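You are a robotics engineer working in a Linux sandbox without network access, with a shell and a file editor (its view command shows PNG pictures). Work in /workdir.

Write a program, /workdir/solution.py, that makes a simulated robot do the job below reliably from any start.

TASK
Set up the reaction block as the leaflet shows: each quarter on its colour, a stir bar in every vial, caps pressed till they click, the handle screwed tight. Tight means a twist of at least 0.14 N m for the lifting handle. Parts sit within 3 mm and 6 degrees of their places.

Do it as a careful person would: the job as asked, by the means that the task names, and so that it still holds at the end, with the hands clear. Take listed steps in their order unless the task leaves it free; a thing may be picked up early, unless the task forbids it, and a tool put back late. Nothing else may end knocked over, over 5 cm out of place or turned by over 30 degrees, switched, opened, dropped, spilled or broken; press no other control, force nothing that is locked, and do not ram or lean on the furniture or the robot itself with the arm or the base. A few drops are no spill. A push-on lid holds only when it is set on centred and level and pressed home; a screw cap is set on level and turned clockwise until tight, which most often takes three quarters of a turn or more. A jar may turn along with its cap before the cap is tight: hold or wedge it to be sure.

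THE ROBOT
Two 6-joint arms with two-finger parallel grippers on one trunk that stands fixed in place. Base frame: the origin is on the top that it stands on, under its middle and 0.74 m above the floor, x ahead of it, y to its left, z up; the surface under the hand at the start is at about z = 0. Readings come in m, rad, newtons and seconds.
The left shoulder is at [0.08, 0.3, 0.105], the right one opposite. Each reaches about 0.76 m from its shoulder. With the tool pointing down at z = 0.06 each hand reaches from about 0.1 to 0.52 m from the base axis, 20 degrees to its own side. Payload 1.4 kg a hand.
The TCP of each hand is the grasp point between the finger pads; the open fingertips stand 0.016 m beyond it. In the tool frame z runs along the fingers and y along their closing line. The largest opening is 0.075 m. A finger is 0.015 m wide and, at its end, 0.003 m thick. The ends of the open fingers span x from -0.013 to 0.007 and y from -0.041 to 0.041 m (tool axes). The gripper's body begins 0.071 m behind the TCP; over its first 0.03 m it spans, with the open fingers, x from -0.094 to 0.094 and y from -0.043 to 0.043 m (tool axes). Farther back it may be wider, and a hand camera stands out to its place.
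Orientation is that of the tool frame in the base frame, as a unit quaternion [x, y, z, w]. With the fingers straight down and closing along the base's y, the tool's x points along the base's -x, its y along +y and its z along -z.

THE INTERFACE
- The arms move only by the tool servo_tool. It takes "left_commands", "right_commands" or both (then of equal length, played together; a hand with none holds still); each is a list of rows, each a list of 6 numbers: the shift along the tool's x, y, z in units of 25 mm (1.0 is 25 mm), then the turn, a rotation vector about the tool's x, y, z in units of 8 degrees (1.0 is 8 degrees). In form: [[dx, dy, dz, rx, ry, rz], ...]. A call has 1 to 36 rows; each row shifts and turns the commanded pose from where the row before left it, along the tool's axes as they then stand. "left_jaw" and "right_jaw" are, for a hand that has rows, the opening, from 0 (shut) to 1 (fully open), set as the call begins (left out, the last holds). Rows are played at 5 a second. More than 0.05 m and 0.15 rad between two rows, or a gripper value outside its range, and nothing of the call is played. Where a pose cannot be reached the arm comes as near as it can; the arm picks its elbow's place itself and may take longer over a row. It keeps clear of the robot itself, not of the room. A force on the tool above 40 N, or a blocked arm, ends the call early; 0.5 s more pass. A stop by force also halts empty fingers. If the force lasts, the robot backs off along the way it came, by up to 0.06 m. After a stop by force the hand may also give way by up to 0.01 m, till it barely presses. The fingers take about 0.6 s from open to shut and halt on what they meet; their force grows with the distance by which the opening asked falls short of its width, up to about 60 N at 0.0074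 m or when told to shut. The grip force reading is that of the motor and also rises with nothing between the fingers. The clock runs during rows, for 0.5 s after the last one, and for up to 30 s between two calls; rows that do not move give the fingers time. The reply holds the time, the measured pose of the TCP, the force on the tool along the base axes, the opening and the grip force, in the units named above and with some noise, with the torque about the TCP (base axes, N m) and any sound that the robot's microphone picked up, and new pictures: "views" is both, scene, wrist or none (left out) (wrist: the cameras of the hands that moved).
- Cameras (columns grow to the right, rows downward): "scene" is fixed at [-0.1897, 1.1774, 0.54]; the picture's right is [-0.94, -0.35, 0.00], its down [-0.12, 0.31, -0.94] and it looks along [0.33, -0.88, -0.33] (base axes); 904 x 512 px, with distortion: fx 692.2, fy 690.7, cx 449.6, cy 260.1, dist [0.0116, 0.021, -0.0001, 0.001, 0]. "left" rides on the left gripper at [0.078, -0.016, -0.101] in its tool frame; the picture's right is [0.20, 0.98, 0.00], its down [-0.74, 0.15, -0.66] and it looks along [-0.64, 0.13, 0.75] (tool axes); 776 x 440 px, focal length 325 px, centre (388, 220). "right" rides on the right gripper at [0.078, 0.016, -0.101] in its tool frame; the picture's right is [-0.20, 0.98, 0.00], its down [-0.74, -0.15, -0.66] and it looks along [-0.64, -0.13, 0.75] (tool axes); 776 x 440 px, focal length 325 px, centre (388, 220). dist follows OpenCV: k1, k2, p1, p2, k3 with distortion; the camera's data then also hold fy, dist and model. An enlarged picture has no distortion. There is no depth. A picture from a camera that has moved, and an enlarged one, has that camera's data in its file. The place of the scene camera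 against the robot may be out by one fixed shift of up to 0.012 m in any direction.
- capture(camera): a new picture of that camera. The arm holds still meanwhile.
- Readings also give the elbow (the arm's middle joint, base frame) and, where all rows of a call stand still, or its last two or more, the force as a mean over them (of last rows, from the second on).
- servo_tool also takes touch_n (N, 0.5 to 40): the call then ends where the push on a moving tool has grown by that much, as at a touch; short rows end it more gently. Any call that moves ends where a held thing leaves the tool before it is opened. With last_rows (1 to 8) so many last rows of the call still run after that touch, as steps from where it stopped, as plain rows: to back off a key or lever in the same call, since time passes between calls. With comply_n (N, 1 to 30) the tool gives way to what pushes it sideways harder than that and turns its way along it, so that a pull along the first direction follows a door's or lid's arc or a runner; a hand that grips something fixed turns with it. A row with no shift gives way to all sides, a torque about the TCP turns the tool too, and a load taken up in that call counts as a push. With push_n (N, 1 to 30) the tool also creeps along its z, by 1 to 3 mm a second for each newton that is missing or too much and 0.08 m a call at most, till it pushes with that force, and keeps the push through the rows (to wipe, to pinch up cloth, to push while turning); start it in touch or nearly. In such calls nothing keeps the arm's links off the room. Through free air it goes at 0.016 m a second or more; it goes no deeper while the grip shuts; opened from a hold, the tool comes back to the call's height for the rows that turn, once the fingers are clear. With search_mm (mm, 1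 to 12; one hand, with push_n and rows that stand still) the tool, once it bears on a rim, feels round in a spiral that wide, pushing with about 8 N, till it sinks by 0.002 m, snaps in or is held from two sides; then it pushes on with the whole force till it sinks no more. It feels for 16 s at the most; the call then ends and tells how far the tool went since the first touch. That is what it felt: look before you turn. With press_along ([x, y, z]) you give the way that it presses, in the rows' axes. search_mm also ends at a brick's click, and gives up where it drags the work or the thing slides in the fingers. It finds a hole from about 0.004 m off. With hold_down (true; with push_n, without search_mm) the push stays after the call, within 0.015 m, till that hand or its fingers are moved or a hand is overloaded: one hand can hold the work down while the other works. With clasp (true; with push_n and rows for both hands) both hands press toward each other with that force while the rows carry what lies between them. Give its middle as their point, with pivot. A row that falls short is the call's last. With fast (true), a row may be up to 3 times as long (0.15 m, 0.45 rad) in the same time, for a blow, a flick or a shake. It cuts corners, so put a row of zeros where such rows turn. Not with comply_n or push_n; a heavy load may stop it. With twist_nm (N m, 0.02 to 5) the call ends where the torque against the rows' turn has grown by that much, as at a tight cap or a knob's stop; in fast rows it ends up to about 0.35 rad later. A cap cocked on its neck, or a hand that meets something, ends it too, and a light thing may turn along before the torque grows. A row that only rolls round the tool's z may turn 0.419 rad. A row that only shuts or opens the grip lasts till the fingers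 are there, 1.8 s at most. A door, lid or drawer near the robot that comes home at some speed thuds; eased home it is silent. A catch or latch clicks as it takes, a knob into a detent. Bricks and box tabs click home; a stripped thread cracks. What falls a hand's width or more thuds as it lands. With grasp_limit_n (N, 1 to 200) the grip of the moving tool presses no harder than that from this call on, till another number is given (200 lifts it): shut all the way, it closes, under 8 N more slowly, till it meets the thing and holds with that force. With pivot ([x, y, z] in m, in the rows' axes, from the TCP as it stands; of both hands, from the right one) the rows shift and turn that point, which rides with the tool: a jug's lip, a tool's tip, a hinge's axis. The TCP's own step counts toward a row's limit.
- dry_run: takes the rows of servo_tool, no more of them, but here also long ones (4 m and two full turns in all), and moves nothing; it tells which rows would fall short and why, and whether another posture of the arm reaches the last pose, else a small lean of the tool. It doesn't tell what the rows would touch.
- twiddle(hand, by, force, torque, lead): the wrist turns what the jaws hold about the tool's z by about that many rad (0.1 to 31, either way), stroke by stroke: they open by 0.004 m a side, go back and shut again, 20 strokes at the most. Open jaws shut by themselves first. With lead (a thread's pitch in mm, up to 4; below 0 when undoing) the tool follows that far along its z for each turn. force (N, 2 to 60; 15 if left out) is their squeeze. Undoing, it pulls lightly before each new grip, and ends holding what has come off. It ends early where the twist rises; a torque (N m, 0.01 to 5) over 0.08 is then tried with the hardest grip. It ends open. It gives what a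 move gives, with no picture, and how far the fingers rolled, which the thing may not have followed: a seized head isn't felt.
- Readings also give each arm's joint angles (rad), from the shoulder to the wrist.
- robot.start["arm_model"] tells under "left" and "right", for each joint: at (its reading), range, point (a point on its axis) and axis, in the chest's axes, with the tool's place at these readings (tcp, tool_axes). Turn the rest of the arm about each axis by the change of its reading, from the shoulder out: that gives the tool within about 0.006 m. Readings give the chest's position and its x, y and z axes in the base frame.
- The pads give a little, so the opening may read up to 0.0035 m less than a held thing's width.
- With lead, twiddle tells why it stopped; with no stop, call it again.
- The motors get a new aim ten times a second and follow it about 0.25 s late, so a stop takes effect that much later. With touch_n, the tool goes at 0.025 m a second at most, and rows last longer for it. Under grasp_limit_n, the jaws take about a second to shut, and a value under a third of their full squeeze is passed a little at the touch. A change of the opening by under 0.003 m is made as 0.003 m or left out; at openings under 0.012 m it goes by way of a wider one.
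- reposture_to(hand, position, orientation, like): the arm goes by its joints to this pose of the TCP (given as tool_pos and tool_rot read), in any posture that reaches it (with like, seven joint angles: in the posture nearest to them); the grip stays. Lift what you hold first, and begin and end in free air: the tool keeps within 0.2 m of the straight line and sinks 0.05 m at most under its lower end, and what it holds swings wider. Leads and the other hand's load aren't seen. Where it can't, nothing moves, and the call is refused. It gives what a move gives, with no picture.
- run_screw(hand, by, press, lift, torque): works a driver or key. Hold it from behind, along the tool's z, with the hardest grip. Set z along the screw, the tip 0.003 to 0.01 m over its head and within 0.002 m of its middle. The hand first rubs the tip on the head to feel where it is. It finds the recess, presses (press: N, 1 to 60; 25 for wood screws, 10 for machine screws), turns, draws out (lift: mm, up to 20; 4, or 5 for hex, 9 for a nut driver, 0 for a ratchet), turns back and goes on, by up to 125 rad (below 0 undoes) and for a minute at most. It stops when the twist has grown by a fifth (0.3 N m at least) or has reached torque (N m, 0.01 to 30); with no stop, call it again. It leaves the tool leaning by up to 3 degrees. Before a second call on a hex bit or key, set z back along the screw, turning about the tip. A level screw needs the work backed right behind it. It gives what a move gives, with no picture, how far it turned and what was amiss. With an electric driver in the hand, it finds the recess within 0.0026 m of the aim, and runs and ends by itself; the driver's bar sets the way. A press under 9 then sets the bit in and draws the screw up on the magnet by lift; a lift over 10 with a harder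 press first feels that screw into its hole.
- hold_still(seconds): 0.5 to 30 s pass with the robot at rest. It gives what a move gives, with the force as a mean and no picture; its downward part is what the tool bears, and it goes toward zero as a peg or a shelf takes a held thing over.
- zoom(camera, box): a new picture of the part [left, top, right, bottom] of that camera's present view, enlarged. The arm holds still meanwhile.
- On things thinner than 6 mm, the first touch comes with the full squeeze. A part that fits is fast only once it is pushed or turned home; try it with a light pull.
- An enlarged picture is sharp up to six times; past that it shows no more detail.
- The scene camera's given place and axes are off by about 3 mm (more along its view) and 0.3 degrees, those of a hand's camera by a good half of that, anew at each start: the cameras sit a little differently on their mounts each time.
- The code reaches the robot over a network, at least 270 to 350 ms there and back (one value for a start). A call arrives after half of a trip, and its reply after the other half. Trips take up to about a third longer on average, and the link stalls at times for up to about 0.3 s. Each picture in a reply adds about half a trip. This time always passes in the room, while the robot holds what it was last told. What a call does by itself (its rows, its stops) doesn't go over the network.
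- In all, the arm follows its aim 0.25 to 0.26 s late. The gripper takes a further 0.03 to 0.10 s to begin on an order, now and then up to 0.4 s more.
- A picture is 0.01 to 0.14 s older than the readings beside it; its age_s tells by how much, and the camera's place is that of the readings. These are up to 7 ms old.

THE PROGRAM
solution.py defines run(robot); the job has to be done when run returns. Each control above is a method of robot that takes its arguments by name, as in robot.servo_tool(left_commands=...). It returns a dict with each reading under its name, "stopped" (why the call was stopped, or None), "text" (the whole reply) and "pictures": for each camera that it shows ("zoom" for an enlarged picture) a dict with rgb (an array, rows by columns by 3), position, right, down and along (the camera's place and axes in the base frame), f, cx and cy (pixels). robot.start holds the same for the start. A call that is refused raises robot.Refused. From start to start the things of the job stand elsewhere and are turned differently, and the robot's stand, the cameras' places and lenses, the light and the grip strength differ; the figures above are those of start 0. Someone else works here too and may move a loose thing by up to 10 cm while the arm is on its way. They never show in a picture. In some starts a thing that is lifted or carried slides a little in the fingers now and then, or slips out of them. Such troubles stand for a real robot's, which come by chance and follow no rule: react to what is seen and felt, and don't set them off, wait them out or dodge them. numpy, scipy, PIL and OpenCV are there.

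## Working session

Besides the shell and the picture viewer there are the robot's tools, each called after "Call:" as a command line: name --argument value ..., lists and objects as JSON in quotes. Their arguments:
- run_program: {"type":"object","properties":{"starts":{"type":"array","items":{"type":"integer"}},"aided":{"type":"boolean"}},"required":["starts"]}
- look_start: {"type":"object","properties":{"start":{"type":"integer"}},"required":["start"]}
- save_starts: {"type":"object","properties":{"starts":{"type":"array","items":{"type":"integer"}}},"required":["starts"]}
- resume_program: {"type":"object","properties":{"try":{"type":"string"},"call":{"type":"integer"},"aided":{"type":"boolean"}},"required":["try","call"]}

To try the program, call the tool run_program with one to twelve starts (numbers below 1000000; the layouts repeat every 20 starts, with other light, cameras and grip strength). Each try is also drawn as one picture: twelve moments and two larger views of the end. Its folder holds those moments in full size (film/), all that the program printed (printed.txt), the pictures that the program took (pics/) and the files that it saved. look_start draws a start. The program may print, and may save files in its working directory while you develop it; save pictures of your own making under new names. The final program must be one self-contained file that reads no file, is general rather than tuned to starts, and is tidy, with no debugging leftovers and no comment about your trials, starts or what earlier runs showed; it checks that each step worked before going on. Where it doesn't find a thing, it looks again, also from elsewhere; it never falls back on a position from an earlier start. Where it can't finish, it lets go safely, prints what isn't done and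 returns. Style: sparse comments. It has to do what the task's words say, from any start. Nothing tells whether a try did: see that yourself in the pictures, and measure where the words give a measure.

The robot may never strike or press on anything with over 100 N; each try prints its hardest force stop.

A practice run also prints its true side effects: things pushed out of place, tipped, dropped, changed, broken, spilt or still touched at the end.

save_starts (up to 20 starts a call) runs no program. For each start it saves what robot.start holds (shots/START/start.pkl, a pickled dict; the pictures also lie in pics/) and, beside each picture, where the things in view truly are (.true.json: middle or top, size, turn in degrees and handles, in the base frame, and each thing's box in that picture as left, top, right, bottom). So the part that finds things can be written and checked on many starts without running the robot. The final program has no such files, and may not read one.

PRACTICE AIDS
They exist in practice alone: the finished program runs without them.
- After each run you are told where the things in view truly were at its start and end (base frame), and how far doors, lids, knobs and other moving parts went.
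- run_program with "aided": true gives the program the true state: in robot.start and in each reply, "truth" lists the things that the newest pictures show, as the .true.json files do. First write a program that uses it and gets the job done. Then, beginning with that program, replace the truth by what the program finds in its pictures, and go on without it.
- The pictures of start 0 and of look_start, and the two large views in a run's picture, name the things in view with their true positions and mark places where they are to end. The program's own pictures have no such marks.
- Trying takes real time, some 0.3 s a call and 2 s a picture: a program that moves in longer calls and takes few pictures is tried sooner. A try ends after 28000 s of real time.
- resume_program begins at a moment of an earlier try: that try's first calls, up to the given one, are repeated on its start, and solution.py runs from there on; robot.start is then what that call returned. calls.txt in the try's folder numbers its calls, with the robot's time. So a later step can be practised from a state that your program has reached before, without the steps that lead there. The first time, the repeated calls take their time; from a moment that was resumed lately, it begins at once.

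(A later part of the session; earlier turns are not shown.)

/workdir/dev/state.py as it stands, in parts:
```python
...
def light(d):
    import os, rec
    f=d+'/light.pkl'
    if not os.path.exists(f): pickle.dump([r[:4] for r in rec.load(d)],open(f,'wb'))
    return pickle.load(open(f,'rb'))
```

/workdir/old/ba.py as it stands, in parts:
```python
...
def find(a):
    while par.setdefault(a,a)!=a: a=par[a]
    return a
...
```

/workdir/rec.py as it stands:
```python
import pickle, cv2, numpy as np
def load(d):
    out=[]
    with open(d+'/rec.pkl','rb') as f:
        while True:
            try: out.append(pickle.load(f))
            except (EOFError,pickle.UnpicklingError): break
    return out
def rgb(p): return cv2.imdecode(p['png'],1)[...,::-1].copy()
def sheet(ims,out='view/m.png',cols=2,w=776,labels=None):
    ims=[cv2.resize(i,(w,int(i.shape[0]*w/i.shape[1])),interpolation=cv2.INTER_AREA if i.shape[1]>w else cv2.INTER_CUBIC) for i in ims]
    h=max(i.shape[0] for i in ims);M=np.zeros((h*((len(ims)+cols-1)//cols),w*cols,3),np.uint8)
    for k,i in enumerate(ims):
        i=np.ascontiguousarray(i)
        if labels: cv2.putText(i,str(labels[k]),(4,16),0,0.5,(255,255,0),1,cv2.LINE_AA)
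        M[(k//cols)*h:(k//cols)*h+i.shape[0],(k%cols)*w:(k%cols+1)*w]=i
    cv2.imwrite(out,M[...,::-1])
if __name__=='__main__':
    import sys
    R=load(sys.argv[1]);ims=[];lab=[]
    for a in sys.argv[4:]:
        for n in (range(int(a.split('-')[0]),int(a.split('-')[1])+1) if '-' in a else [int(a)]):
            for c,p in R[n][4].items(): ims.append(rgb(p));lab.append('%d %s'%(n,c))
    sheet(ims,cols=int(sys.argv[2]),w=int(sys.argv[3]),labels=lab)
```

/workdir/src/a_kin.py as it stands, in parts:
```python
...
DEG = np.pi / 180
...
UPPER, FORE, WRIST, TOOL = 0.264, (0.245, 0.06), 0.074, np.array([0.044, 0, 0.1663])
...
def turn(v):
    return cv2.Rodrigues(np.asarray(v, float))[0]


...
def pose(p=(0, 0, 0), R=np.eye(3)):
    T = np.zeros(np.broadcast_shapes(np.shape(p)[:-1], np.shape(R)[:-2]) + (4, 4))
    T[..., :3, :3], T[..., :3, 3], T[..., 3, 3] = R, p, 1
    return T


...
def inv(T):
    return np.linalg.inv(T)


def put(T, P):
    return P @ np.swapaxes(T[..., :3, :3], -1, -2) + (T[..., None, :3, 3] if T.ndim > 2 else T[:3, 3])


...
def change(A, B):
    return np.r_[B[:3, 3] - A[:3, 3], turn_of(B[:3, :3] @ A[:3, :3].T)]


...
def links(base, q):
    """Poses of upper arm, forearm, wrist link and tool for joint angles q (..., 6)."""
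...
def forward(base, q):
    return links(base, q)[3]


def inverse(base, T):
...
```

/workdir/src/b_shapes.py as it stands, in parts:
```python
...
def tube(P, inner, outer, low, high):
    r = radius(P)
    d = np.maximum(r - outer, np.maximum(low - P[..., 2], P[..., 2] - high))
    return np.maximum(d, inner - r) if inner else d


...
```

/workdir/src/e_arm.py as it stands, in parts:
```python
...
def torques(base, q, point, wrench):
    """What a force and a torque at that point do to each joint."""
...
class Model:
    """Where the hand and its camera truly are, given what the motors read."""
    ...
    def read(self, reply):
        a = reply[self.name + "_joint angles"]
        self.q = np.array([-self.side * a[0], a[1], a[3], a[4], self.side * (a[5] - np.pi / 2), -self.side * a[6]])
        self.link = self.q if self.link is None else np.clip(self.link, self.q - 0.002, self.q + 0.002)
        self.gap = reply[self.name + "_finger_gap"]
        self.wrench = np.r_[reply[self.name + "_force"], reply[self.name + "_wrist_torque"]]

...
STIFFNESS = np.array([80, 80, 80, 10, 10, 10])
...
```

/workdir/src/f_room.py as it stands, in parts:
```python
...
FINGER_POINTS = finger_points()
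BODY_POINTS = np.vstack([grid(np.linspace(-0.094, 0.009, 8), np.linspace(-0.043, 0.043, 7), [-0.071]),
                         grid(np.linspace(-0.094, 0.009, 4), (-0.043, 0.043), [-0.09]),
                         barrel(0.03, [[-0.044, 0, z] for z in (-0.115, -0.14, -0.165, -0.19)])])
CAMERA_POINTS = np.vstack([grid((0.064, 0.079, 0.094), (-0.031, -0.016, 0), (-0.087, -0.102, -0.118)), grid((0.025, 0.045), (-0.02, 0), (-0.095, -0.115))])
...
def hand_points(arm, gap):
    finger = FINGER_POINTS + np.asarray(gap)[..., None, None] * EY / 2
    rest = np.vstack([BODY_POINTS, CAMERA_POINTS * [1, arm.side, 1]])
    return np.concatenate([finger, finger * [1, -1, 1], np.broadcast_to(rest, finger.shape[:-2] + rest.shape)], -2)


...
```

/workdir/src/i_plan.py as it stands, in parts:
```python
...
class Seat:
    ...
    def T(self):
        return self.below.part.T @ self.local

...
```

```bash
cd /workdir; grep -rl "dry_run" runs/*/calls.txt | head; cat dev/state.py; cat > dev/cmd1.py <<'E'
from state import *
import rec
out=[]
for s in (1,3,7,8):
    R=rec.load('/workdir/runs/013_start%d'%s);arms={}
    for h in ('left','right'):
        a=Model.__new__(Model);a.name=h;a.side=1 if h=='left' else -1;a.base=np.array([.06,.3*a.side,0]);a.link=None;a.read(R[0][3]);a.T=forward(a.base,a.q);arms[h]=a
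    for r in R[1:]:
        if r[1]!='servo_tool' or 'refused' in r[3]: continue
        h='left' if 'left_commands' in r[2] else 'right';a=arms[h];a.read(r[3])
        for row in r[2][h+'_commands']: a.T=a.T@pose(np.array(row[:3])*.025,turn(np.array(row[3:])*8*DEG))
        if r[3]['stopped']: a.T=forward(a.base,a.q);continue
        trail=inverse(a.base,a.T)-a.q;est=-torques(a.base,a.q,forward(a.base,a.q)[:3,3],a.wrench)/STIFFNESS
        out.append(np.r_[s,r[0],h=='left',trail,est])
o=np.array(out);np.set_printoptions(precision=1,suppress=True,linewidth=200)
for s in (1,3,7,8):
  for h in (0,1):
    m=o[(o[:,0]==s)&(o[:,2]==h)];d=(m[:,3:9]-m[:,9:])*1e3
    print(s,h,len(m),'trail sd',m[:,3:9].std(0)*1e3,'res med',np.median(d,0),'p5',np.percentile(d,5,0),'p95',np.percentile(d,95,0))
E
cd dev && python3 cmd1.py
```

```text
runs/004_start10/calls.txt
runs/008_start0/calls.txt
import sys; sys.path.insert(0,'/workdir'); sys.path.insert(0,'/workdir/dev')
import pickle, solution
from solution import *
def state(f): return solution._U(open(f,'rb')).load()
def light(d):
    import os, rec
    f=d+'/light.pkl'
    if not os.path.exists(f): pickle.dump([r[:4] for r in rec.load(d)],open(f,'wb'))
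    return pickle.load(open(f,'rb'))
1 0 94 trail sd [12.8 24.9 22.  16.  12.6  6.9] res med [  4.2 -13.6   7.8   8.5  -2.1  -4.1] p5 [ -14.1  -37.5   -8.7 -124.5  -29.1  -30.7] p95 [ 18.3   8.3  35.6 135.3  26.6  24. ]
1 1 425 trail sd [11.3 15.8 36.4 40.7 31.   8.8] res med [ -7.9  -1.5 -30.7  59.9  -1.1  -2.5] p5 [ -24.6  -28.8  -99.9 -105.9  -27.8  -21.3] p95 [  6.4  22.6  12.8 179.7  26.1  16.3]
3 0 149 trail sd [ 32.8 103.7 123.6  91.4  19.2  67.4] res med [ 4.7  0.9 -3.5 46.  -6.   7.6] p5 [ -15.7 -240.3 -298.6 -118.1  -58.   -28.5] p95 [ 72.1 190.2 102.9 331.4  23.6 168.6]
3 1 323 trail sd [13.8 16.8 43.5 43.4 11.5 13.6] res med [-1.7  5.  -7.4 43.4  1.9 -5. ] p5 [ -28.9  -25.6 -115.9  -90.8  -31.   -34.4] p95 [ 10.6  30.1  14.2 179.5  30.6  15.1]
7 0 157 trail sd [ 8.5 20.7 16.2 27.9 13.5 10. ] res med [-0.4  5.4 -4.  -3.9 -1.6  6.5] p5 [ -11.   -17.2  -31.9 -143.3  -36.1  -14. ] p95 [ 16.6  35.3  14.2 164.5  24.6  28.8]
7 1 401 trail sd [13.4 18.8 40.8 48.1 31.8  9.9] res med [-15.1  -1.1 -49.5  68.9   0.5  -7.4] p5 [ -32.7  -38.3 -118.4  -82.4  -32.4  -33.1] p95 [  4.8  25.9   7.2 200.7  27.5  14.8]
8 0 180 trail sd [ 13.1 106.1 215.6 124.1  19.7  22.1] res med [  0.9   4.7 -15.5  35.7 -10.7   5.1] p5 [ -18.6  -26.  -651.  -134.4  -59.3  -17.9] p95 [ 20.9 302.3  10.  446.8  24.6  69.5]
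8 1 353 trail sd [ 133.6  569.4  153.9 1318.   248.1  804. ] res med [ -2.7   6.4 -10.3  37.7  -0.9  -4.1] p5 [  -26.8   -23.4  -207.8 -3932.7  -714.5   -26.3] p95 [ 287.9 1624.9   24.1  220.    28.9 2388.5]
```

```bash
cd /workdir/dev && grep -n -i "dry" ../runs/004_start10/calls.txt | head -3; cat > cmd2.py <<'E'
from state import *
import rec
np.set_printoptions(precision=0,suppress=True,linewidth=200)
s=int(sys.argv[1]);R=light('/workdir/runs/013_start%d'%s);arms={}
for h in ('left','right'):
    a=Model.__new__(Model);a.name=h;a.side=1 if h=='left' else -1;a.base=np.array([.06,.3*a.side,0]);a.link=None;a.read(R[0][3]);a.T=forward(a.base,a.q);arms[h]=a
for r in R[1:int(sys.argv[3])]:
    if r[1]!='servo_tool' or 'refused' in r[3]: continue
    h='left' if 'left_commands' in r[2] else 'right';a=arms[h];a.read(r[3])
    for row in r[2][h+'_commands']: a.T=a.T@pose(np.array(row[:3])*.025,turn(np.array(row[3:])*8*DEG))
    if r[3]['stopped']: a.T=forward(a.base,a.q);continue
    trail=inverse(a.base,a.T)-a.q;est=-torques(a.base,a.q,forward(a.base,a.q)[:3,3],a.wrench)/STIFFNESS
    if r[0]>=int(sys.argv[2]) and h=='left': print(r[0],len(r[2][h+'_commands']),trail*1e3,est*1e3,change(forward(a.base,a.q),a.T)*1e3,np.round(a.wrench,2).tolist())
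E
python3 cmd2.py 7 1 130 | cut -c1-200 | awk 'NR%2==0'
```

```text
107:107 115.6 s dry_run
3 10 [ -3.   0. -11.   6.   2.  -3.] [-0. -4.  5. 59. -1.  6.] [-0. -1.  3. -3. -5.  0.] [1.8, -2.0, 0.1, 0.06, 0.04, 0.06]
7 14 [ 0. -2.  7.  5. -2.  2.] [ 2.  0.  3. 24. 12.  5.] [-2.  0. -1.  1. 10. -2.] [0.6, -1.3, 0.3, 0.04, -0.04, 0.08]
11 20 [  3.   2.   7.  -4.  -4. -15.] [ 2.  2.  4.  0. 13. -2.] [ 1.  0. -2. -7.  1. 17.] [0.5, -0.5, 1.3, 0.02, 0.05, -0.03]
15 8 [ 4. -9. 15.  4. -1. 12.] [ 2.  1. 12. 75. 30. 17.] [-4. -3. -2. -7.  6. -8.] [3.0, 1.2, 1.7, 0.02, -0.09, 0.09]
35 19 [ -8.  -8.  13. -14.  15. -17.] [-1.  7. 17. 70. -2.  6.] [ 2.  0. -1. -8. -5. 14.] [0.9, 0.3, 3.3, 0.05, 0.0, -0.06]
38 1 [-4. -4.  9. -8. 14. -6.] [  2.   2.  13.  43. -22. -23.] [  0.   1.  -0.  -3. -13.   6.] [1.8, -1.7, 2.3, 0.06, 0.07, -0.06]
42 33 [-6. -0. -6.  5.  9.  9.] [ -1.  -8. -17. -66.   7.  15.] [  0.  -0.   2.  10.  -7. -11.] [-1.3, 0.8, -3.6, -0.01, -0.02, 0.04]
56 11 [ -7.   6.  -6. -17.   5. -11.] [  -2.  -12.  -24. -144.   -8.   -6.] [  6.  -1.  -1.   8. -15.   5.] [-5.5, -1.1, -2.4, -0.05, 0.05, -0.03]
60 3 [-4. 16.  5. -5.  6. -9.] [ 1.  6.  6. 14.  5. -4.] [-1. -1. -8.  0. 16.  6.] [0.8, 0.1, 1.2, -0.03, 0.06, -0.05]
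62 4 [  4.  11.  11. -10.   6.  -9.] [ 2. 12. 11. 22. 13. -3.] [-2.  2. -7.  1. 13. 14.] [1.4, 0.1, 2.4, -0.1, 0.1, -0.06]
64 1 [ 2. 11.  5. -8.  6. -9.] [  1.   4.  -4. -53.  11.  -3.] [-1.  1. -6.  2. 10. 12.] [-2.2, -0.6, 1.2, -0.08, -0.05, -0.05]
66 20 [ -2.   3.  -7. -21.  14.   2.] [  1.  -7.  -8. -24.  19.   9.] [  6.  -3.   2.  -6. -27.   1.] [-0.4, -0.1, -1.5, -0.03, 0.21, 0.02]
69 2 [  5.  -1. -17.  -4.  21.   5.] [  2. -14. -23. -82.  30.   7.] [  7.   0.   5.   1. -31.   4.] [-2.9, 1.9, -4.0, -0.17, 0.14, 0.01]
71 1 [ -3. -17.  -3.  -2.  26.   5.] [-1. -8. -5. 17. 15.  2.] [  3.   2.   6.   4. -34.  -3.] [0.6, -0.3, -2.2, -0.15, 0.12, 0.0]
74 1 [ -4. -17.  -5. -11.  23.   5.] [-3. -5.  7. 81.  7.  1.] [  4.  -0.   6.  -6. -40.  -4.] [3.0, -2.0, -0.9, -0.09, 0.17, 0.0]
77 1 [ -6.   1. -10.  -3.  23.   5.] [  2. -12. -18. -61.  16.   3.] [  4.  -1.   2.   8. -25.  -6.] [-2.2, 1.5, -3.4, -0.09, 0.05, 0.0]
79 4 [  4.  -1.   1. -17.  14.   5.] [ 3. -1.  2. 11. 34. 15.] [  5.   0.  -0.  -1. -22.   2.] [-0.2, -1.3, 0.1, -0.08, 0.17, 0.07]
81 1 [  1.  -7. -10.  -8.  16.  -1.] [ -2. -10. -15. -51.   7.   6.] [  5.  -1.   5.  -7. -29.   5.] [-1.3, 1.7, -2.7, -0.11, 0.1, 0.05]
83 6 [  0.  10. -20.  11.   8.  -2.] [  1.  -6. -17. -89.   9.  -2.] [ 2. -0.  2.  6. -4.  4.] [-2.9, 2.5, -2.4, -0.08, 0.0, -0.03]
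87 7 [ 3. 11. -4. -8.  9. -9.] [ 4.  4.  6. 21. 10. -1.] [ 3.  2. -3.  7. -4. 14.] [1.0, -0.7, 0.9, 0.01, 0.06, -0.05]
90 1 [ -3.  10. -15.   5.   9.  -7.] [  -4.  -16.  -28. -141.   -3.  -23.] [ 3. -0. -0.  7. -2.  5.] [-5.6, 1.1, -2.6, -0.07, -0.01, -0.02]
92 1 [ -3. -11.   5.  -5.   9.  -9.] [-1. -2.  2. 23.  1.  2.] [  1.  -0.   3.   6. -14.   7.] [1.0, 0.2, -0.5, -0.04, 0.01, -0.02]
94 5 [ -3. -25. -22.  10.   4.  -9.] [ -4. -22. -17. -17. -11.  -6.] [  4.  -1.  16.  -1. -40.   6.] [-0.7, 1.0, -4.7, 0.01, -0.07, -0.04]
96 2 [  5.   1. -19. -17. -10.   4.] [ 6. -5. -3. -8. 19. 12.] [  7.  -4.   5. -27. -26.   0.] [-0.4, -1.6, -0.5, 0.15, 0.14, 0.04]
98 2 [ -0. -21. -19. -16. -14.   2.] [ -4. -15.  -8.  22. -25.  -7.] [  5.  -5.  12. -40. -42.  -4.] [1.6, 0.0, -3.3, 0.08, 0.08, -0.03]
101 1 [ -4.   6.  -6. -12.  -7.  -5.] [ -8.   4.  15.  77. -27. -18.] [  2.  -4.  -0. -11.  -4.  -0.] [4.2, -0.4, 1.8, 0.09, 0.14, -0.07]
104 1 [ -2. -25. -20.  -1.   3.   7.] [ -2. -18. -17. -19.  -7.   0.] [  4.  -2.  13. -22. -43.  -8.] [-0.4, 0.8, -4.6, -0.08, 0.05, -0.01]
108 5 [ -1. -14.  -4.  -9.  -5.  -6.] [ -2.  -7.  -0.  33. -13.  -8.] [  2.  -3.   6. -18. -18.   5.] [1.8, -0.7, -1.4, 0.1, 0.09, -0.04]
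110 3 [  2. -17.   2. -15.  -7.  -4.] [ -2.  -7.   7.  81.  -9. -10.] [  2.  -2.   5. -21. -21.   5.] [3.4, -1.8, -1.2, 0.08, 0.1, 0.02]
112 1 [  4. -11. -11.  -8.  -3.  -1.] [  1.  -7.  -9. -29.   1.   3.] [  4.  -2.   7. -19. -24.   5.] [-1.0, 0.5, -1.8, -0.01, 0.02, -0.02]
115 24 [  5.  -6.   3.  -2.   9. -11.] [ 1.  5. 15. 52. 18. -0.] [ 1.  2.  0.  8. -7. 15.] [2.6, -0.7, 2.5, -0.06, 0.08, -0.1]
119 4 [ 5.  6.  2. -5.  3.  1.] [  0.   4.   5. -15.   3.  -8.] [ 0.  2. -2.  2.  3.  4.] [-0.2, 0.1, 2.2, -0.05, 0.06, -0.05]
121 1 [ 5.  7.  2. -4.  3.  9.] [ 1.  9. 13. 13. 13. 10.] [-0.  1. -2.  2.  7. -4.] [0.6, -0.7, 3.5, 0.0, -0.04, 0.08]
123 33 [  5.   9. -11.  -9.  -8.   8.] [ -1.  -3.  -4. -19.  -6.  10.] [  5.  -2.   1. -12.  -9.  -4.] [-0.4, 0.1, -0.6, 0.09, 0.04, 0.07]
126 2 [  6. -16. -25.  10.  -7.   8.] [  2. -13.  -8.  26.   5.   2.] [  3.  -1.  11. -21. -26.  -1.] [0.5, -1.1, -3.4, 0.05, -0.01, 0.06]
129 4 [ -1. -12.   0.  -6.   3.  -5.] [ -5.   4.  17.  92. -18. -20.] [  1.  -0.   3.  -5. -15.   4.] [4.2, -0.7, 1.7, 0.01, 0.06, -0.04]
```

```bash
cd /workdir/dev && python3 - <<'E'
from state import *
import rec
R=light('/workdir/runs/013_start0')
print(R[636][3].keys());print(R[636][3]['text'][-700:]);print('---');print(R[635-1][3]['text'][-300:])
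for d in ('004_start10','008_start0'):
    try: R=rec.load('/workdir/runs/'+d)
    except Exception as e: print(e);continue
    k=0
    for r in R:
        if r[1]=='dry_run' and k<4: print(r[2].keys(),r[3]);k+=1
E
grep -c "reposture" ../runs/*/calls.txt | grep -v ":0"
```

```text
dict_keys(['stopped', 'text', 'clock', 'left_tool_pos', 'left_tool_rot', 'left_force', 'left_wrist_torque', 'left_finger_gap', 'left_grasp_force', 'left_joint angles', 'left_elbow', 'right_tool_pos', 'right_tool_rot', 'right_force', 'right_wrist_torque', 'right_finger_gap', 'right_grasp_force', 'right_joint angles', 'right_elbow', 'right hand out of reach, approached as far as the arm can', "right joints allow a turn about the tool's z of", 'chest position', 'chest axes', 'truth'])
.717, -0.326, 0.0, 1.745, 1.461, 1.569, 0.003]
left_elbow: [0.011, 0.257, 0.355]
right_tool_pos: [0.1429, -0.2427, 0.0752]
right_tool_rot: [0.119, 0.993, 0.025, 0.003]
right_force: [1.4, 1.5, 2.1]
right_wrist_torque: [0.03, 0.09, -0.05]
right_finger_gap: 0.0464
right_grasp_force: 0.1
right_joint angles: [0.304, -0.578, 0.0, 2.431, 1.262, 1.527, 0.543]
right_elbow: [-0.0589, -0.3372, 0.3262]
right hand out of reach, approached as far as the arm can: row 1 (row 1: the arm would meet the robot's body; short by 0.008 m and 0.017 rad)
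right joints allow a turn about the tool's z of: [0.0, -0.524]
chest position: [0.0, 0.0002, 0.1051]
chest axes: [[1.0, 0.0, 0.0], [0.0, 1.0, 0.0], [0.0, 0.0, 1.0]]
---
hand out of reach, approached as far as the arm can: row 3 (row 3: the arm would meet the robot's body; short by 0.009 m and 0.035 rad)
right joints allow a turn about the tool's z of: [0.0, -0.524]
chest position: [0.0, 0.0002, 0.1051]
chest axes: [[1.0, 0.0, 0.0], [0.0, 1.0, 0.0], [0.0, 0.0, 1.0]]
[Errno 2] No such file or directory: '/workdir/runs/004_start10/rec.pkl'
dict_keys(['left_commands']) {'stopped': None, 'text': "left hand would fall short: row 26, 27, 28, 29, 30, 31, 32, 33 (row 26: the arm would meet the robot's body; short by 0.01 m and 0.0 rad; no clear posture reaches the last pose from here)", 'left hand would fall short': "row 26, 27, 28, 29, 30, 31, 32, 33 (row 26: the arm would meet the robot's body; short by 0.01 m and 0.0 rad; no clear posture reaches the last pose from here)", 'truth': [{'name': 'round stirrer', 'centre': [0.219, 0.023, 0.059], 'size': [0.16, 0.205, 0.118], 'yaw': -89.0, 'tilt': 0, 'foot_top_z': [0.0, 0.118]}, {'name': 'insulating ring', 'centre': [0.378, 0.38, 0.019], 'size': [0.15, 0.15, 0.028], 'yaw': 174.0, 'tilt': 4, 'foot_top_z': [-0.002, 0.04]}, {'name': 'red quarter block', 'centre': [0.366, 0.207, 0.023], 'size': [0.059, 0.059, 0.034], 'yaw': -11.0, 'tilt': 0, 'foot_top_z': [0.006, 0.04]}, {'name': 'glass vial', 'centre': [0.391, -0.124, 0.037], 'size': [0.027, 0.026, 0.062], 'yaw': -117.0, 'tilt': 0, 'foot_top_z': [0.006, 0.068]}, {'name': 'short stir bar', 'centre': [0.185, -0.135, 0.018], 'size': [0.018, 0.007, 0.007], 'yaw': -90.0, 'tilt': 0, 'foot_top_z': [0.014, 0.021]}, {'name': 'yellow quarter block', 'centre': [0.186, 0.416, 0.023], 'size': [0.059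, 0.059, 0.034], 'yaw': -96.0, 'tilt': 0, 'foot_top_z': [0.006, 0.04]}, {'name': 'glass vial', 'centre': [0.199, -0.431, 0.031], 'size': [0.027, 0.026, 0.062], 'yaw': -9.0, 'tilt': 0, 'foot_top_z': [0.0, 0.062]}, {'name': 'short stir bar', 'centre': [0.185, -0.205, 0.018], 'size': [0.018, 0.007, 0.007], 'yaw': -90.0, 'tilt': 0, 'foot_top_z': [0.014, 0.021]}, {'name': 'green quarter block', 'centre': [0.19, 0.19, 0.023], 'size': [0.059, 0.059, 0.034], 'yaw': -90.0, 'tilt': 0, 'foot_top_z': [0.006, 0.04]}, {'name': 'glass vial', 'centre': [0.291, -0.43, 0.031], 'size': [0.027, 0.026, 0.062], 'yaw': 143.0, 'tilt': 0, 'foot_top_z': [0.0, 0.062]}, {'name': 'short stir bar', 'centre': [0.185, -0.275, 0.018], 'size': [0.018, 0.007, 0.007], 'yaw': -90.0, 'tilt': 0, 'foot_top_z': [0.014, 0.021]}, {'name': 'blue quarter block', 'centre': [0.243, 0.304, 0.023], 'size': [0.059, 0.059, 0.034], 'yaw': -95.0, 'tilt': 0, 'foot_top_z': [0.006, 0.04]}, {'name': 'glass vial', 'centre': [0.232, -0.351, 0.037], 'size': [0.027, 0.026, 0.062], 'yaw': -89.0, 'tilt': 0, 'foot_top_z': [0.006, 0.068]}, {'name': 'short stir bar', 'centre': [0.185, -0.345, 0.018], 'size': [0.018, 0.007, 0.007], 'yaw': -90.0, 'tilt': 0, 'foot_top_z': [0.014, 0.021]}, {'name': 'temperature probe', 'centre': [0.264, 0.159, 0.056], 'size': [0.013, 0.013, 0.1], 'yaw': -90.0, 'tilt': 2, 'foot_top_z': [0.006, 0.106]}, {'name': 'vial cap', 'centre': [0.24, -0.097, 0.012], 'size': [0.034, 0.034, 0.012], 'yaw': -141.0, 'tilt': 0, 'foot_top_z': [0.006, 0.018]}]}
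dict_keys(['left_commands']) {'stopped': None, 'text': 'left hand would fall short: row 1, 2, 27, 28, 29, 30, 31, 32, 33 (row 1: joint 4 at its end (1 is at the shoulder); short by 0.016 m and 0.087 rad; no clear posture reaches the last pose from here)', 'left hand would fall short': 'row 1, 2, 27, 28, 29, 30, 31, 32, 33 (row 1: joint 4 at its end (1 is at the shoulder); short by 0.016 m and 0.087 rad; no clear posture reaches the last pose from here)', 'truth': [{'name': 'round stirrer', 'centre': [0.219, 0.023, 0.059], 'size': [0.16, 0.205, 0.118], 'yaw': -89.0, 'tilt': 0, 'foot_top_z': [0.0, 0.118]}, {'name': 'insulating ring', 'centre': [0.378, 0.38, 0.019], 'size': [0.15, 0.15, 0.028], 'yaw': 174.0, 'tilt': 4, 'foot_top_z': [-0.002, 0.04]}, {'name': 'red quarter block', 'centre': [0.366, 0.207, 0.023], 'size': [0.059, 0.059, 0.034], 'yaw': -11.0, 'tilt': 0, 'foot_top_z': [0.006, 0.04]}, {'name': 'glass vial', 'centre': [0.391, -0.124, 0.037], 'size': [0.027, 0.026, 0.062], 'yaw': -117.0, 'tilt': 0, 'foot_top_z': [0.006, 0.068]}, {'name': 'short stir bar', 'centre': [0.185, -0.135, 0.018], 'size': [0.018, 0.007, 0.007], 'yaw': -90.0, 'tilt': 0, 'foot_top_z': [0.014, 0.021]}, {'name': 'yellow quarter block', 'centre': [0.186, 0.416, 0.023], 'size': [0.059, 0.059, 0.034], 'yaw': -96.0, 'tilt': 0, 'foot_top_z': [0.006, 0.04]}, {'name': 'glass vial', 'centre': [0.199, -0.431, 0.031], 'size': [0.027, 0.026, 0.062], 'yaw': -9.0, 'tilt': 0, 'foot_top_z': [0.0, 0.062]}, {'name': 'short stir bar', 'centre': [0.185, -0.205, 0.018], 'size': [0.018, 0.007, 0.007], 'yaw': -90.0, 'tilt': 0, 'foot_top_z': [0.014, 0.021]}, {'name': 'green quarter block', 'centre': [0.19, 0.19, 0.023], 'size': [0.059, 0.059, 0.034], 'yaw': -90.0, 'tilt': 0, 'foot_top_z': [0.006, 0.04]}, {'name': 'glass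 vial', 'centre': [0.291, -0.43, 0.031], 'size': [0.027, 0.026, 0.062], 'yaw': 143.0, 'tilt': 0, 'foot_top_z': [0.0, 0.062]}, {'name': 'short stir bar', 'centre': [0.185, -0.275, 0.018], 'size': [0.018, 0.007, 0.007], 'yaw': -90.0, 'tilt': 0, 'foot_top_z': [0.014, 0.021]}, {'name': 'blue quarter block', 'centre': [0.243, 0.304, 0.023], 'size': [0.059, 0.059, 0.034], 'yaw': -95.0, 'tilt': 0, 'foot_top_z': [0.006, 0.04]}, {'name': 'glass vial', 'centre': [0.232, -0.351, 0.037], 'size': [0.027, 0.026, 0.062], 'yaw': -89.0, 'tilt': 0, 'foot_top_z': [0.006, 0.068]}, {'name': 'short stir bar', 'centre': [0.185, -0.345, 0.018], 'size': [0.018, 0.007, 0.007], 'yaw': -90.0, 'tilt': 0, 'foot_top_z': [0.014, 0.021]}, {'name': 'temperature probe', 'centre': [0.264, 0.159, 0.056], 'size': [0.013, 0.013, 0.1], 'yaw': -90.0, 'tilt': 2, 'foot_top_z': [0.006, 0.106]}, {'name': 'vial cap', 'centre': [0.24, -0.097, 0.012], 'size': [0.034, 0.034, 0.012], 'yaw': -141.0, 'tilt': 0, 'foot_top_z': [0.006, 0.018]}]}
dict_keys(['left_commands']) {'stopped': None, 'text': 'left hand would fall short: row 1, 2, 3, 4, 5, 6, 7, 8, 9, 10, 11, 12, 13, 14, 15, 16, 17, 18, 19, 20, 21, 22, 23, 24, 25, 26, 27, 28, 29, 30, 31, 32, 33 (row 1: joint 4 at its end (1 is at the shoulder); short by 0.077 m and 0.506 rad; no clear posture reaches the last pose from here)', 'left hand would fall short': 'row 1, 2, 3, 4, 5, 6, 7, 8, 9, 10, 11, 12, 13, 14, 15, 16, 17, 18, 19, 20, 21, 22, 23, 24, 25, 26, 27, 28, 29, 30, 31, 32, 33 (row 1: joint 4 at its end (1 is at the shoulder); short by 0.077 m and 0.506 rad; no clear posture reaches the last pose from here)', 'truth': [{'name': 'round stirrer', 'centre': [0.219, 0.023, 0.059], 'size': [0.16, 0.205, 0.118], 'yaw': -89.0, 'tilt': 0, 'foot_top_z': [0.0, 0.118]}, {'name':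 'insulating ring', 'centre': [0.378, 0.38, 0.019], 'size': [0.15, 0.15, 0.028], 'yaw': 174.0, 'tilt': 4, 'foot_top_z': [-0.002, 0.04]}, {'name': 'red quarter block', 'centre': [0.366, 0.207, 0.023], 'size': [0.059, 0.059, 0.034], 'yaw': -11.0, 'tilt': 0, 'foot_top_z': [0.006, 0.04]}, {'name': 'glass vial', 'centre': [0.391, -0.124, 0.037], 'size': [0.027, 0.026, 0.062], 'yaw': -117.0, 'tilt': 0, 'foot_top_z': [0.006, 0.068]}, {'name': 'short stir bar', 'centre': [0.185, -0.135, 0.018], 'size': [0.018, 0.007, 0.007], 'yaw': -90.0, 'tilt': 0, 'foot_top_z': [0.014, 0.021]}, {'name': 'yellow quarter block', 'centre': [0.186, 0.416, 0.023], 'size': [0.059, 0.059, 0.034], 'yaw': -96.0, 'tilt': 0, 'foot_top_z': [0.006, 0.04]}, {'name': 'glass vial', 'centre': [0.199, -0.431, 0.031], 'size': [0.027, 0.026, 0.062], 'yaw': -9.0, 'tilt': 0, 'foot_top_z': [0.0, 0.062]}, {'name': 'short stir bar', 'centre': [0.185, -0.205, 0.018], 'size': [0.018, 0.007, 0.007], 'yaw': -90.0, 'tilt': 0, 'foot_top_z': [0.014, 0.021]}, {'name': 'green quarter block', 'centre': [0.19, 0.19, 0.023], 'size': [0.059, 0.059, 0.034], 'yaw': -90.0, 'tilt': 0, 'foot_top_z': [0.006, 0.04]}, {'name': 'glass vial', 'centre': [0.291, -0.43, 0.031], 'size': [0.027, 0.026, 0.062], 'yaw': 143.0, 'tilt': 0, 'foot_top_z': [0.0, 0.062]}, {'name': 'short stir bar', 'centre': [0.185, -0.275, 0.018], 'size': [0.018, 0.007, 0.007], 'yaw': -90.0, 'tilt': 0, 'foot_top_z': [0.014, 0.021]}, {'name': 'blue quarter block', 'centre': [0.243, 0.304, 0.023], 'size': [0.059, 0.059, 0.034], 'yaw': -95.0, 'tilt': 0, 'foot_top_z': [0.006, 0.04]}, {'name': 'glass vial', 'centre': [0.232, -0.351, 0.037], 'size': [0.027, 0.026, 0.062], 'yaw': -89.0, 'tilt': 0, 'foot_top_z': [0.006, 0.068]}, {'name': 'short stir bar', 'centre': [0.185, -0.345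, 0.018], 'size': [0.018, 0.007, 0.007], 'yaw': -90.0, 'tilt': 0, 'foot_top_z': [0.014, 0.021]}, {'name': 'temperature probe', 'centre': [0.264, 0.159, 0.056], 'size': [0.013, 0.013, 0.1], 'yaw': -90.0, 'tilt': 2, 'foot_top_z': [0.006, 0.106]}, {'name': 'vial cap', 'centre': [0.24, -0.097, 0.012], 'size': [0.034, 0.034, 0.012], 'yaw': -141.0, 'tilt': 0, 'foot_top_z': [0.006, 0.018]}]}
dict_keys(['left_commands']) {'stopped': None, 'text': "left hand would fall short: row 31, 32, 33 (row 31: the arm would meet the robot's body; short by 0.009 m and 0.0 rad; no clear posture reaches the last pose from here)", 'left hand would fall short': "row 31, 32, 33 (row 31: the arm would meet the robot's body; short by 0.009 m and 0.0 rad; no clear posture reaches the last pose from here)", 'truth': [{'name': 'round stirrer', 'centre': [0.219, 0.023, 0.059], 'size': [0.16, 0.205, 0.118], 'yaw': -89.0, 'tilt': 0, 'foot_top_z': [0.0, 0.118]}, {'name': 'insulating ring', 'centre': [0.378, 0.38, 0.019], 'size': [0.15, 0.15, 0.028], 'yaw': 174.0, 'tilt': 4, 'foot_top_z': [-0.002, 0.04]}, {'name': 'red quarter block', 'centre': [0.366, 0.207, 0.023], 'size': [0.059, 0.059, 0.034], 'yaw': -11.0, 'tilt': 0, 'foot_top_z': [0.006, 0.04]}, {'name': 'glass vial', 'centre': [0.391, -0.124, 0.037], 'size': [0.027, 0.026, 0.062], 'yaw': -117.0, 'tilt': 0, 'foot_top_z': [0.006, 0.068]}, {'name': 'short stir bar', 'centre': [0.185, -0.135, 0.018], 'size': [0.018, 0.007, 0.007], 'yaw': -90.0, 'tilt': 0, 'foot_top_z': [0.014, 0.021]}, {'name': 'yellow quarter block', 'centre': [0.186, 0.416, 0.023], 'size': [0.059, 0.059, 0.034], 'yaw': -96.0, 'tilt': 0, 'foot_top_z': [0.006, 0.04]}, {'name': 'glass vial', 'centre': [0.199, -0.431, 0.031], 'size': [0.027, 0.026, 0.062], 'yaw': -9.0, 'tilt': 0, 'foot_top_z':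 [0.0, 0.062]}, {'name': 'short stir bar', 'centre': [0.185, -0.205, 0.018], 'size': [0.018, 0.007, 0.007], 'yaw': -90.0, 'tilt': 0, 'foot_top_z': [0.014, 0.021]}, {'name': 'green quarter block', 'centre': [0.19, 0.19, 0.023], 'size': [0.059, 0.059, 0.034], 'yaw': -90.0, 'tilt': 0, 'foot_top_z': [0.006, 0.04]}, {'name': 'glass vial', 'centre': [0.291, -0.43, 0.031], 'size': [0.027, 0.026, 0.062], 'yaw': 143.0, 'tilt': 0, 'foot_top_z': [0.0, 0.062]}, {'name': 'short stir bar', 'centre': [0.185, -0.275, 0.018], 'size': [0.018, 0.007, 0.007], 'yaw': -90.0, 'tilt': 0, 'foot_top_z': [0.014, 0.021]}, {'name': 'blue quarter block', 'centre': [0.243, 0.304, 0.023], 'size': [0.059, 0.059, 0.034], 'yaw': -95.0, 'tilt': 0, 'foot_top_z': [0.006, 0.04]}, {'name': 'glass vial', 'centre': [0.232, -0.351, 0.037], 'size': [0.027, 0.026, 0.062], 'yaw': -89.0, 'tilt': 0, 'foot_top_z': [0.006, 0.068]}, {'name': 'short stir bar', 'centre': [0.185, -0.345, 0.018], 'size': [0.018, 0.007, 0.007], 'yaw': -90.0, 'tilt': 0, 'foot_top_z': [0.014, 0.021]}, {'name': 'temperature probe', 'centre': [0.264, 0.159, 0.056], 'size': [0.013, 0.013, 0.1], 'yaw': -90.0, 'tilt': 2, 'foot_top_z': [0.006, 0.106]}, {'name': 'vial cap', 'centre': [0.24, -0.097, 0.012], 'size': [0.034, 0.034, 0.012], 'yaw': -141.0, 'tilt': 0, 'foot_top_z': [0.006, 0.018]}]}
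```

```bash
cd /workdir/dev && cat > short1.py <<'E'
from state import *
import glob
np.set_printoptions(precision=2,suppress=True,linewidth=200)
class A: pass
def parts(a):
    upper,fore,wrist,tool=links(a.base,a.q);o=[]
    for P in (hand_points(a,.046)[:2*len(FINGER_POINTS)],BODY_POINTS,CAMERA_POINTS*[1,a.side,1]):
        W=put(tool,P);o+=[tube(put(inv(upper),W),0,.04,0,UPPER).min(),tube(W-a.base,0,.05,0,.15).min(),min(tube(W,0,.06,0,.08).min(),tube(W,0,.045,0,.6).min())]
    return np.array(o)*1e3
ok=[]
for d in sorted(glob.glob('/workdir/runs/01[23]_start*')):
    last=None
    for r in light(d):
        if r[1]!='servo_tool' or 'refused' in r[3]: continue
        h='left' if 'left_commands' in r[2] else 'right';a=Model.__new__(Model);a.name=h;a.side=1 if h=='left' else -1;a.base=np.array([.06,.3*a.side,0]);a.link=None;a.read(r[3])
        m=[v for k,v in r[3].items() if 'out of reach' in k]
        if m:
            if last is None or abs(a.q-last).max()>.05: print(d[-10:],r[0],h[0],len(r[2][h+'_commands']),a.q,parts(a).round().astype(int),m[0][:12],m[0][m[0].find(':')+1:][:60])
            last=a.q
        else: ok.append(parts(a))
print(np.percentile(ok,[0,.2,1,5],0).round())
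E
python3 short1.py | cut -c1-220 | head -60
```

```text
012_start2 110 l 7 [-0.49  0.16  1.33  1.48 -0.43  1.46] [190 228 219 172 232 227 207 247 329] row 3 (row 3  joint 4 at its end (1 is at the shoulder); short by 0.004 m
013_start0 279 l 6 [-1.03  0.21  1.31  1.53  0.33 -1.2 ] [171 218 160 169 223 148 203 251  71] row 3 (row 3  joint 4 at its end (1 is at the shoulder); short by 0.009 m
013_start0 634 r 5 [ 0.3  -0.58  2.43  1.26  0.04  0.54] [ 11  14 185  19  15 188  36  21 143] row 3 (row 3  the arm would meet the robot's body; short by 0.009 m and 0
013_start0 645 r 5 [ 0.21 -0.54  2.35  1.37  0.07  0.52] [  9  11 193  28  16 196  41  37 146] row 2 (row 2  the arm would meet the robot's body; short by 0.014 m and 0
013_start1 286 l 6 [-0.6   0.23  1.27  1.52  0.32 -1.2 ] [175 227 264 166 231 257 205 260 188] row 3 (row 3  joint 4 at its end (1 is at the shoulder); short by 0.006 m
013_start2 287 l 6 [-0.7   0.17  1.29  1.5   0.38 -1.39] [185 226 234 168 230 226 221 269 177] row 4 (row 4  joint 4 at its end (1 is at the shoulder); short by 0.007 m
013_start2 505 r 7 [ 1.01 -0.46  2.17  0.44 -0.08 -0.02] [238 218 130 195 150 132 139 130 127] row 5 (row 5  the arm would meet the robot's body; short by 0.01 m and 0.
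013_start3 277 l 7 [-0.91  0.2   1.3   1.52  0.45 -1.34] [178 222 189 168 227 180 214 265 120] row 3 (row 3  joint 4 at its end (1 is at the shoulder); short by 0.005 m
013_start3 440 r 5 [0.73 0.39 1.24 1.37 0.28 2.05] [201 276 211 174 280 219 263 372 256] row 4 (row 4  joint 6 at its end (1 is at the shoulder); short by 0.004 m
013_start3 455 r 6 [0.69 0.44 1.08 1.53 0.27 2.01] [178 273 220 149 278 228 237 369 263] row 5 (row 5  joint 4 at its end (1 is at the shoulder); short by 0.006 m
013_start4 202 l 3 [-0.84  0.66  0.96  1.52  0.11  0.69] [173 308 244 134 311 250 113 261 268] row 3 (row 3  joint 4 at its end (1 is at the shoulder); short by 0.004 m
013_start4 315 l 8 [-0.85  0.47  0.93  1.53  0.35 -1.11] [177 292 237 135 293 228 190 309 165] row 4 (row 4  joint 4 at its end (1 is at the shoulder); short by 0.004 m
013_start4 556 r 5 [ 0.1  -0.7   2.6   0.63 -0.08  0.17] [ 75 105 261  73  70 254  26  14 212] row 3 (row 3  the arm would meet the robot's body; short by 0.008 m and 0
013_start4 594 r 5 [-0.25 -0.53  2.51  0.66  0.12 -0.05] [ 99 123 310  97  84 307  15  24 259] row 4 (row 4  the arm would meet the robot's body; short by 0.004 m and 0
013_start4 629 r 5 [0.81 0.52 0.93 1.53 0.03 0.08] [188 314 214 137 309 216  92 222 172] row 3 (row 3  joint 4 at its end (1 is at the shoulder); short by 0.012 m
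013_start4 676 l 36 [-0.59  1.02  1.28 -1.51 -0.12 -0.15] [273 495 424 168 432 395 259 550 482] row 26 (row   joint 4 at its end (1 is at the shoulder); short by 0.011 m
013_start5 314 l 7 [-0.88  0.44  0.99  1.52  0.45 -1.14] [180 285 233 138 287 223 198 306 163] row 3 (row 3  joint 4 at its end (1 is at the shoulder); short by 0.006 m
013_start5 345 r 14 [ 0.54 -0.31  1.88  1.52 -0.02 -0.54] [ 90  77 186 102  94 192  54 108 248] row 5 (row 5  joint 4 at its end (1 is at the shoulder); short by 0.006 m
013_start5 369 r 14 [ 0.3  -0.3   1.9   1.52 -0.03 -1.18] [102  81 216 112  91 221 129 109 320] row 11 (row   joint 4 at its end (1 is at the shoulder); short by 0.01 m 
013_start5 373 r 20 [-0.24 -0.34  1.9   1.53  0.01  0.44] [ 85  74 298 101  94 297  66 107 217] row 8 (row 8  joint 4 at its end (1 is at the shoulder); short by 0.004 m
013_start5 397 r 14 [ 0.32 -0.3   1.91  1.53 -0.03 -1.19] [ 99  78 212 109  89 217 127 107 317] row 11 (row   joint 4 at its end (1 is at the shoulder); short by 0.01 m 
013_start5 421 r 14 [ 0.37 -0.3   1.91  1.53 -0.03 -0.99] [ 93  75 205 102  89 210 108 107 299] row 9 (row 9  joint 4 at its end (1 is at the shoulder); short by 0.006 m
013_start5 445 r 14 [ 0.35 -0.29  1.91  1.52 -0.03 -1.06] [ 95  75 208 105  89 214 115 107 306] row 10 (row   joint 4 at its end (1 is at the shoulder); short by 0.011 m
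013_start5 469 r 14 [ 0.4  -0.3   1.9   1.53 -0.04 -0.93] [ 93  74 203 102  91 208 102 109 293] row 9 (row 9  joint 4 at its end (1 is at the shoulder); short by 0.011 m
013_start5 493 r 14 [ 0.53 -0.29  1.89  1.52 -0.04 -0.62] [ 88  75 188 100  90 194  63 107 257] row 6 (row 6  joint 4 at its end (1 is at the shoulder); short by 0.006 m
013_start5 1066 r 13 [0.36 0.34 1.55 1.52 0.06 0.1 ] [162 189 263 160 210 269  76 136 228] row 10 (row   joint 4 at its end (1 is at the shoulder); short by 0.009 m
013_start6 326 l 7 [-0.73  0.29  1.22  1.53  0.38 -1.18] [176 240 244 162 244 236 203 267 167] row 3 (row 3  joint 4 at its end (1 is at the shoulder); short by 0.008 m
013_start6 674 r 36 [ 0.77  1.24  0.8  -1.5   0.13 -0.16] [310 506 379 233 466 369 354 589 472] row 29 (row   joint 4 at its end (1 is at the shoulder); short by 0.013 m
013_start7 253 l 6 [-0.62  0.2   1.32  1.52  0.32 -1.2 ] [171 216 253 170 220 246 203 249 175] row 3 (row 3  joint 4 at its end (1 is at the shoulder); short by 0.01 m 
013_start7 674 r 32 [ 1.15  1.04  0.99 -1.52 -0.11 -0.54] [294 468 275 212 444 234 319 557 357] row 21 (row   joint 4 at its end (1 is at the shoulder); short by 0.016 m
013_start8 255 l 6 [-0.68  0.24  1.25  1.52  0.41 -1.1 ] [173 228 259 166 231 250 194 247 173] row 3 (row 3  joint 4 at its end (1 is at the shoulder); short by 0.004 m
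013_start8 491 r 7 [ 0.99  0.79  0.5   1.48 -0.04  0.12] [159 388 223 142 367 219  84 294 159] row 1 (row 1  joint 4 at its end (1 is at the shoulder); short by 0.005 m
013_start8 499 r 13 [ 0.98  0.67  0.63  1.5  -0.04  0.13] [171 360 202 146 344 199  89 268 154] row 1 (row 1  joint 4 at its end (1 is at the shoulder); short by 0.005 m
013_start8 543 l 33 [-0.21  0.23  1.45  1.53 -0.21 -1.61] [174 217 292 175 225 299 228 285 297] row 2 (row 2  joint 4 at its end (1 is at the shoulder); short by 0.006 m
013_start8 583 r 36 [ 0.82  1.35  0.52 -1.39  0.08 -0.11] [312 512 371 252 476 363 376 599 466] row 30 (row   joint 4 at its end (1 is at the shoulder); short by 0.008 m
013_start9 115 l 4 [-0.31 -0.41  2.37  0.95 -0.07  0.2 ] [ 83 101 221  90  94 227   9   9 234] row 3 (row 3  the arm would meet the robot's body; short by 0.004 m and 0
013_start9 304 l 6 [-0.61  0.25  1.26  1.52  0.33 -1.16] [173 229 267 166 233 260 200 256 188] row 3 (row 3  joint 4 at its end (1 is at the shoulder); short by 0.01 m 
013_start9 652 l 4 [-1.37 -0.38  2.39  0.91  0.01  0.01] [ 88 108  29  93 101  36  11  12 119] row 1 (row 1  the arm would meet the robot's body; short by 0.005 m and 0
013_start9 833 l 6 [-0.99  0.22  1.23  1.52  0.48  1.75] [185 237 180 163 241 160 212 283 269] row 2 (row 2  joint 4 at its end (1 is at the shoulder); short by 0.006 m
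013_start9 834 l 36 [-1.06  0.08  1.31  1.52  0.47  1.74] [180 205 161 169 208 123 216 247 244] row 3 (row 3  joint 4 at its end (1 is at the shoulder); short by 0.025 m
[[ 11.  14.  -1.  19.  14.   6.   9.   7.  15.]
 [ 50.  49.  13.  53.  43.  20.  14.  15.  27.]
 [ 71.  79.  46.  71.  65.  46.  29.  33.  52.]
 [105. 103. 102. 111. 101.  93.  56.  75.  91.]]
```

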